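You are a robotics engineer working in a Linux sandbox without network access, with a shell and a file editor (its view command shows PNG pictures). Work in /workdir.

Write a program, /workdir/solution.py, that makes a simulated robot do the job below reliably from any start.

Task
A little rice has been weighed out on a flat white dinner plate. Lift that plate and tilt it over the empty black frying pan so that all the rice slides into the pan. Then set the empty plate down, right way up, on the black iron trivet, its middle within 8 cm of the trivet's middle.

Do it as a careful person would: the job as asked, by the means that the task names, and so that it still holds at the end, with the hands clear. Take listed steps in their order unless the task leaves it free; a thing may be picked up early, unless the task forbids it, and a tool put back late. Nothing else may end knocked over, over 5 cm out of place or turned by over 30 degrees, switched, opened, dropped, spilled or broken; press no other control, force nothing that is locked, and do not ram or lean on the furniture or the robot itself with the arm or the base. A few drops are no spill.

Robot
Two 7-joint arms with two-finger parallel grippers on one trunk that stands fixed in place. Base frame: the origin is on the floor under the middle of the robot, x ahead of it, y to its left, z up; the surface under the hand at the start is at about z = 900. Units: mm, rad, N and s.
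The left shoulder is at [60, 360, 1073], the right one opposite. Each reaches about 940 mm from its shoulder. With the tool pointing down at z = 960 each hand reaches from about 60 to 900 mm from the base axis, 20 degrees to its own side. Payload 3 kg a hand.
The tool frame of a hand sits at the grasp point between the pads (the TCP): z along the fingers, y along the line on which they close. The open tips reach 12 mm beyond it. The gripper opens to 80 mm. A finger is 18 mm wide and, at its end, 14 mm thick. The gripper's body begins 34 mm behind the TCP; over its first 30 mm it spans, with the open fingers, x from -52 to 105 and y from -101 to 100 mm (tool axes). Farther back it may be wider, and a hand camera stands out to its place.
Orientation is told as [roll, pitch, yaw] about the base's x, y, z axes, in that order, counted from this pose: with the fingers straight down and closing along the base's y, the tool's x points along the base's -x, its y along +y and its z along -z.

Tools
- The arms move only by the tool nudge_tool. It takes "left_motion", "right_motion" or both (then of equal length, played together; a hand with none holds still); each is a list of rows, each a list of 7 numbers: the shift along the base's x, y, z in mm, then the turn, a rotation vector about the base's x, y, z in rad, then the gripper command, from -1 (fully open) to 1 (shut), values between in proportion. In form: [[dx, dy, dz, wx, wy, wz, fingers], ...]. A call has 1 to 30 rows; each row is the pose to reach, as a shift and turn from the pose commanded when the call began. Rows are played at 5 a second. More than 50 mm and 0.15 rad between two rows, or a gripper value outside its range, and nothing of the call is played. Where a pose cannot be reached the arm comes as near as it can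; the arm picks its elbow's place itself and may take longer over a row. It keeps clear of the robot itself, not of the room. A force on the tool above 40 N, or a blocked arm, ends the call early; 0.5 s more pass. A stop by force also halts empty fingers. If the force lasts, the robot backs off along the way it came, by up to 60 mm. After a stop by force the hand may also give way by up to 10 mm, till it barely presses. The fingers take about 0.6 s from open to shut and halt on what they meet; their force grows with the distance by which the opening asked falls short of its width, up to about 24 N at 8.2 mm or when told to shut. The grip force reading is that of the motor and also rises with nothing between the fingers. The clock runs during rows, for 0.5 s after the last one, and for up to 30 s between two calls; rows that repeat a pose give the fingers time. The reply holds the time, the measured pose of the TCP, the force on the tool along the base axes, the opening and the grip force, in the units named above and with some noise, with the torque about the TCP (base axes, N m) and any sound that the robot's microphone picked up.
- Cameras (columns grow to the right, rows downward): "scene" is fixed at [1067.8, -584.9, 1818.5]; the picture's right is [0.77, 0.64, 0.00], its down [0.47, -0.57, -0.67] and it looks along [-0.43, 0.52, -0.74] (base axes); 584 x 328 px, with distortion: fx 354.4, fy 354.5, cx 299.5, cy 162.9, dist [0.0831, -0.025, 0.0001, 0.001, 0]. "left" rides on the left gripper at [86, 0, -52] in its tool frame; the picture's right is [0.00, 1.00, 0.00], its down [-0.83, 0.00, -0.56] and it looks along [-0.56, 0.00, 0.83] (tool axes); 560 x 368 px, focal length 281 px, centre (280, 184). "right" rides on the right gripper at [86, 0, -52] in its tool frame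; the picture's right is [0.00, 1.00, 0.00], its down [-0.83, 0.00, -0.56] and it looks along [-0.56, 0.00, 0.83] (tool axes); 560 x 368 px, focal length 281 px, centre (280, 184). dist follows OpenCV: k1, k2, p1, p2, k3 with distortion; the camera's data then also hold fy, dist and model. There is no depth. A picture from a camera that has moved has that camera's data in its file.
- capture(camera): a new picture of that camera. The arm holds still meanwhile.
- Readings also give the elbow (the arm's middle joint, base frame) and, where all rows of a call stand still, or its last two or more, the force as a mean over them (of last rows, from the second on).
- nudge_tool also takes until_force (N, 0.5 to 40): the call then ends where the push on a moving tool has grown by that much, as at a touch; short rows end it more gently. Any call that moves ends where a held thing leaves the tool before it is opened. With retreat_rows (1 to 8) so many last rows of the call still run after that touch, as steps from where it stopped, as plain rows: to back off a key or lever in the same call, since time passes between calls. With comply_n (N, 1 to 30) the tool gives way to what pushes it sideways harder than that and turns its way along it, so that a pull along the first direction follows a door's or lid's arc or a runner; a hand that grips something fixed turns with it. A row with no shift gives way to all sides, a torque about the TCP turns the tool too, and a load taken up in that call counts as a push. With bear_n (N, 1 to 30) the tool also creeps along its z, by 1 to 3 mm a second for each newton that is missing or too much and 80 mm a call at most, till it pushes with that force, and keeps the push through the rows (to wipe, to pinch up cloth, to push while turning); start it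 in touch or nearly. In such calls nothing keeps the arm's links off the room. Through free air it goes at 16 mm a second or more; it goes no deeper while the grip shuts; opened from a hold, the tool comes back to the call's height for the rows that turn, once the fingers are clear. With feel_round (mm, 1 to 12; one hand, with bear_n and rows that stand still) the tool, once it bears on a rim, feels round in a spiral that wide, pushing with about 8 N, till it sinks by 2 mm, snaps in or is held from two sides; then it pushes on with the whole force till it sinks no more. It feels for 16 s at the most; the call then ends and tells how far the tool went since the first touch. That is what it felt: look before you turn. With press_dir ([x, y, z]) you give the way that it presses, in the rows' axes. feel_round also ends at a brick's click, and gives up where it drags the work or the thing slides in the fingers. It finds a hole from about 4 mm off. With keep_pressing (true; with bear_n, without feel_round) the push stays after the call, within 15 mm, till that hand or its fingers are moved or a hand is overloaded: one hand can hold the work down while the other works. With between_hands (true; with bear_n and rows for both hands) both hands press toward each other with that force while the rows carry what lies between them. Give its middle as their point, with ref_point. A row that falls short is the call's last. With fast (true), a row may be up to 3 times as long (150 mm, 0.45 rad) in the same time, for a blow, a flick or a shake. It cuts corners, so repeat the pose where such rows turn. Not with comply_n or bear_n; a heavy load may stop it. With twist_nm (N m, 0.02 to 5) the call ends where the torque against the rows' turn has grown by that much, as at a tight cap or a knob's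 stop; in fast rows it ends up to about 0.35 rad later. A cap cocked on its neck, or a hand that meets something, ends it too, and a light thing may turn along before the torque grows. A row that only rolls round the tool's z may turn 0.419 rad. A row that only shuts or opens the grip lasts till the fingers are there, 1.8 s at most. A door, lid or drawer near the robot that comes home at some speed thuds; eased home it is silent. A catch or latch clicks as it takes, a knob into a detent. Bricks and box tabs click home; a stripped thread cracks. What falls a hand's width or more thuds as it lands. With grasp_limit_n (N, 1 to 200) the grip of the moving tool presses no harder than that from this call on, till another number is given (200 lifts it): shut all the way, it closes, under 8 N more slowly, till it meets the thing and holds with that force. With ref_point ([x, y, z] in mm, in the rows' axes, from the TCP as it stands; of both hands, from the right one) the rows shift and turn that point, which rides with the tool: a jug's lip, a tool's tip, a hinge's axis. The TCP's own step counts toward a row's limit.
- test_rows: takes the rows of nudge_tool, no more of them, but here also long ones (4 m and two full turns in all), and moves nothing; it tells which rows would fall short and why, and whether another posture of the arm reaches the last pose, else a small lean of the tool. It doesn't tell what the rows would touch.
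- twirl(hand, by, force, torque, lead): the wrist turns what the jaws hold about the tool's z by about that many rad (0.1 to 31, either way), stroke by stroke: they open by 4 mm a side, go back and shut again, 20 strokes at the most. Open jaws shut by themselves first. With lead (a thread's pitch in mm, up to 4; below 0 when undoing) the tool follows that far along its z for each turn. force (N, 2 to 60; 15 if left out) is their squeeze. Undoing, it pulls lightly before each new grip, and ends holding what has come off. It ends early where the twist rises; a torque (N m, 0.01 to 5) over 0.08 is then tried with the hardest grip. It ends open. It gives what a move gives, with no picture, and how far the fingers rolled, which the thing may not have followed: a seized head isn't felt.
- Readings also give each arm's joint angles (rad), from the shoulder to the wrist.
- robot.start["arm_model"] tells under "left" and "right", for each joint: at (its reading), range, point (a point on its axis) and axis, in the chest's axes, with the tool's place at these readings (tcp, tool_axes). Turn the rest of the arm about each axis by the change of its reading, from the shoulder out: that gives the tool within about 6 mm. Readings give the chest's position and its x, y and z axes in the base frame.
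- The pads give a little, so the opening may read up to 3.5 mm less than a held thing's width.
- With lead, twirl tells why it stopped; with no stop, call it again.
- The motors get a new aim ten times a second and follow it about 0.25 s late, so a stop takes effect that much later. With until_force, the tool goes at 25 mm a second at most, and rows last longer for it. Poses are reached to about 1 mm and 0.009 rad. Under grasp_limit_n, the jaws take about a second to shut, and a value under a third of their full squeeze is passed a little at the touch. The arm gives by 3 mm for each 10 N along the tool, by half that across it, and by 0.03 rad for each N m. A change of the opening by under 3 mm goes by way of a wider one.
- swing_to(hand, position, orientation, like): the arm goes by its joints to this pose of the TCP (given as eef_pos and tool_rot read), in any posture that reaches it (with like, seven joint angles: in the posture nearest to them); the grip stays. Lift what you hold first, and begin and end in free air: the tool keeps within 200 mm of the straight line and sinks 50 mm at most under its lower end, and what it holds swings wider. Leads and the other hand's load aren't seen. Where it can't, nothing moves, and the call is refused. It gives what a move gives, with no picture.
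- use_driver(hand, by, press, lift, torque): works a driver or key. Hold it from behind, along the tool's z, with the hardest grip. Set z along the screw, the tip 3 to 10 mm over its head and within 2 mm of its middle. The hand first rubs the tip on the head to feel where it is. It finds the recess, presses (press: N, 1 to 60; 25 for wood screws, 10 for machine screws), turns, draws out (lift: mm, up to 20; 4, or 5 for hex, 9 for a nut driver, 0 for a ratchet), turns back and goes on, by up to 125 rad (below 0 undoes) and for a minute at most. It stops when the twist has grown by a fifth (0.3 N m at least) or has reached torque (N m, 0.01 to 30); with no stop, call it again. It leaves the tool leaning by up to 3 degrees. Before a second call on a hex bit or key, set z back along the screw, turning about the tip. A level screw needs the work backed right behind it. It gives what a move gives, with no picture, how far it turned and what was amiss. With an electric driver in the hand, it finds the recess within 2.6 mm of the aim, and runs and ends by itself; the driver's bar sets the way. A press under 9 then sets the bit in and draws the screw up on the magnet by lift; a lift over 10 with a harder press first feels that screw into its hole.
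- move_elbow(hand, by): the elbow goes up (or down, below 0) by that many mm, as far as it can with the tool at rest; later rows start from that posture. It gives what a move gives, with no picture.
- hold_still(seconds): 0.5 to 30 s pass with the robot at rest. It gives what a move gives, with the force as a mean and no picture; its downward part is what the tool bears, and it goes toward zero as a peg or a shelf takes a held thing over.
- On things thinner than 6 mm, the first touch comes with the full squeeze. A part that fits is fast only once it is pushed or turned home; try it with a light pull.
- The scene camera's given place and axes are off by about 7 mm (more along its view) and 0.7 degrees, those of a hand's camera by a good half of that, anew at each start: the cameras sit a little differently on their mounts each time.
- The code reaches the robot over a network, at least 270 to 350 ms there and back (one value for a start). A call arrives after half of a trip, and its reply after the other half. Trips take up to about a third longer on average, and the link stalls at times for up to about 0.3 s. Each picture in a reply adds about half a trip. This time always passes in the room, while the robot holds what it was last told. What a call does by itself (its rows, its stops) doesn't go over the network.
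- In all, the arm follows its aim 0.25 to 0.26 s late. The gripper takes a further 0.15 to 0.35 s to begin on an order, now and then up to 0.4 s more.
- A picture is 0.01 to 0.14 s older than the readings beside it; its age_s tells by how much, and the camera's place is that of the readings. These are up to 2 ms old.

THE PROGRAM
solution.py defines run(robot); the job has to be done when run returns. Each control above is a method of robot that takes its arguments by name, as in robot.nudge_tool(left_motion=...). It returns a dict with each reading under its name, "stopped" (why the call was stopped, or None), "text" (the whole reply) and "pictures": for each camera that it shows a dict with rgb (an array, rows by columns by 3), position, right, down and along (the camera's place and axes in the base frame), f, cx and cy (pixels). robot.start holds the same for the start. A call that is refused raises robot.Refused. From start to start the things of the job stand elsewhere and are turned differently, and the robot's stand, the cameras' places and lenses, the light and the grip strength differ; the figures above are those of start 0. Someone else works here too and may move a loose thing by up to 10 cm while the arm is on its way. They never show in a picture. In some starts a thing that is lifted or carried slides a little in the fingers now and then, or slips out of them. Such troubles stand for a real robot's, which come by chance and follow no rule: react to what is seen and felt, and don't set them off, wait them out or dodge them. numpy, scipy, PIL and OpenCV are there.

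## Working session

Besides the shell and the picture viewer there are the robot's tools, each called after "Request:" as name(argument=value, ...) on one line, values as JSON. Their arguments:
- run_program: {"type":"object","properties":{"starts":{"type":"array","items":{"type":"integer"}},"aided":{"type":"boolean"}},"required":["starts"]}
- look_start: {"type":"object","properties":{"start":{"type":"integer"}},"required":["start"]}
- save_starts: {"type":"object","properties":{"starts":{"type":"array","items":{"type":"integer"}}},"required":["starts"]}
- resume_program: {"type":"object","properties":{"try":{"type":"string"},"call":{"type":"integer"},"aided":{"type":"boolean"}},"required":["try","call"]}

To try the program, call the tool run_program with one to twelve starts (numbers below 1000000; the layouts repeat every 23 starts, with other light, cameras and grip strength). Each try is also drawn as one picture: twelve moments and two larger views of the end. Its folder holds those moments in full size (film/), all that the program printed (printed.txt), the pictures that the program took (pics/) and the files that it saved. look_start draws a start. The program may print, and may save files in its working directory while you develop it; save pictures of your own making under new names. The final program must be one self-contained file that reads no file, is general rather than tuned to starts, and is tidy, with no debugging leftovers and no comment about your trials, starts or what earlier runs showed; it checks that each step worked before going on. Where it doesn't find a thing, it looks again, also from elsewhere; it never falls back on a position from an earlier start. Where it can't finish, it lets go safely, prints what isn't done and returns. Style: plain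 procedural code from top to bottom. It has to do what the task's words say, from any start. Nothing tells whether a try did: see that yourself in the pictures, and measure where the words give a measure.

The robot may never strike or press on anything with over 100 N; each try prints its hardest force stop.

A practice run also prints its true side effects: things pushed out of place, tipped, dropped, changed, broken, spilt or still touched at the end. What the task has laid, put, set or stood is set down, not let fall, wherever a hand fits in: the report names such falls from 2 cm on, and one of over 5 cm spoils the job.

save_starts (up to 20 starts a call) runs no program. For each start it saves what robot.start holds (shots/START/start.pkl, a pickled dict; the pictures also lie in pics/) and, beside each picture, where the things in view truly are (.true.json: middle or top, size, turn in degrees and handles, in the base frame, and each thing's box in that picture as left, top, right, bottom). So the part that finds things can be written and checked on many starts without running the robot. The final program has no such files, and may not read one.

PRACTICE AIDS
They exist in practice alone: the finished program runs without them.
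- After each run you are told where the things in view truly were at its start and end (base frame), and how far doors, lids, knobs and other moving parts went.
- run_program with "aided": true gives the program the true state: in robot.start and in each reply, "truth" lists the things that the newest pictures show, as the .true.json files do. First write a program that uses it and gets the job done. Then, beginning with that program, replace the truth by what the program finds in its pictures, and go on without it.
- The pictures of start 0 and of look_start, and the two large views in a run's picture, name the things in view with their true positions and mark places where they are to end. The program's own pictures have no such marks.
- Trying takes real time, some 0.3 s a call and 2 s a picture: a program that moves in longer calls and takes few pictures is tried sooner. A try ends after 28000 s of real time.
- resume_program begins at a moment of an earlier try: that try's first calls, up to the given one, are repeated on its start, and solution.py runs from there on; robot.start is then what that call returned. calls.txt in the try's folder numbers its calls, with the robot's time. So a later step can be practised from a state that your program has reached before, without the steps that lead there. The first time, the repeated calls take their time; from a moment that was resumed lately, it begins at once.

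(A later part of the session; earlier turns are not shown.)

View /workdir/m1.png

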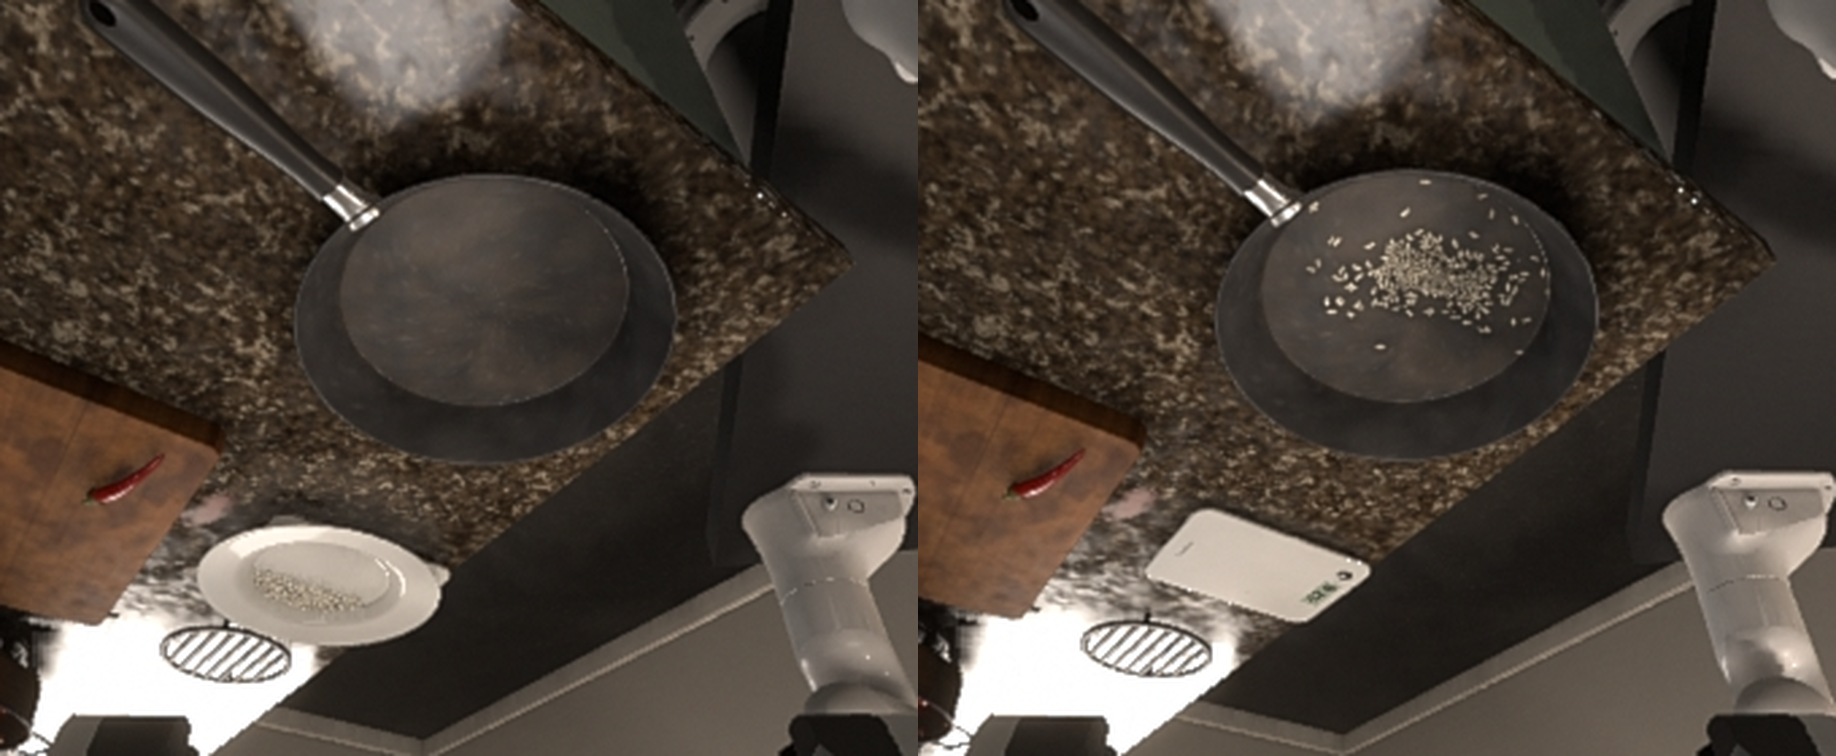

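```bash
cd /workdir && python3 -c "
import numpy as np,cv2
from PIL import Image
d='runs/036_start301/pics/'
a,b=(np.log(np.asarray(Image.open(d+p).convert('L'),np.float32)+12) for p in ('023_right.png','046_right.png'))
hp=lambda v:cv2.GaussianBlur(v,(0,0),0.7)-cv2.GaussianBlur(v,(0,0),4)
diff=(hp(b)-cv2.dilate(hp(a),np.ones((2,2)))).clip(0)
base=np.asarray(Image.open(d+'046_right.png').convert('RGB'),np.float32)*0.6
base[...,1]+=(diff>0.12)*200
Image.fromarray(base.clip(0,255).astype('uint8')).crop((110,20,450,300)).resize((1020,840),Image.BICUBIC).save('m2.png')
"
```

```text
(no output)
```

View /workdir/m2.png

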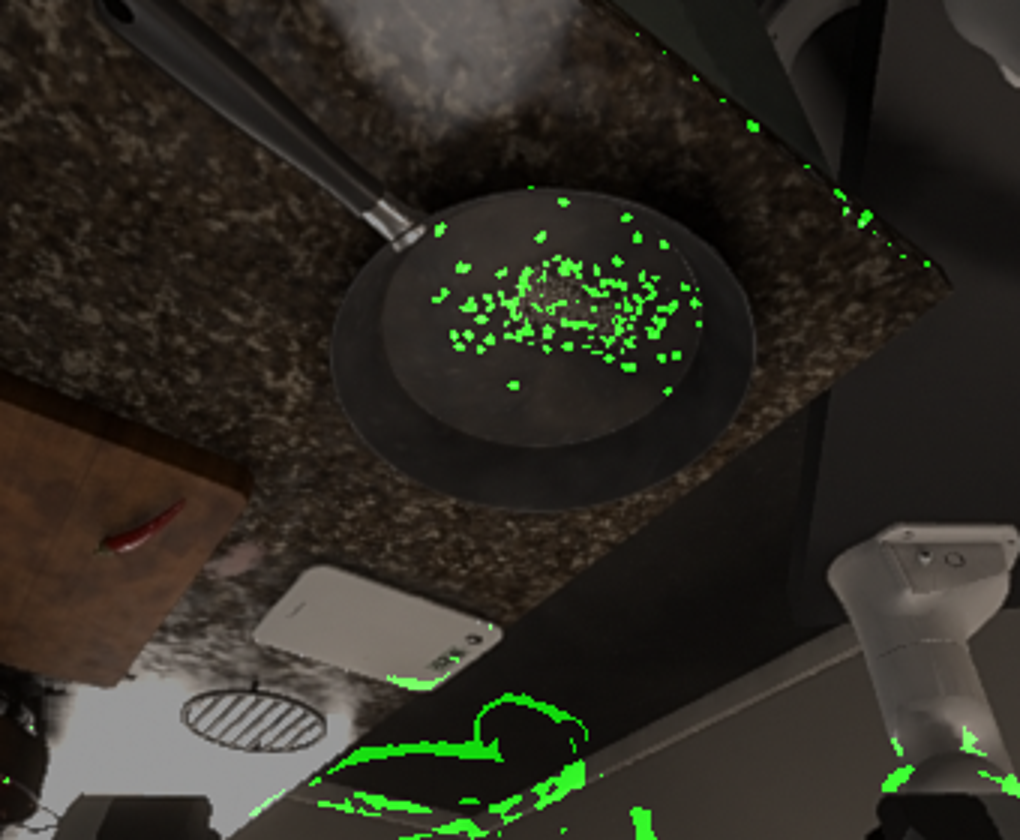

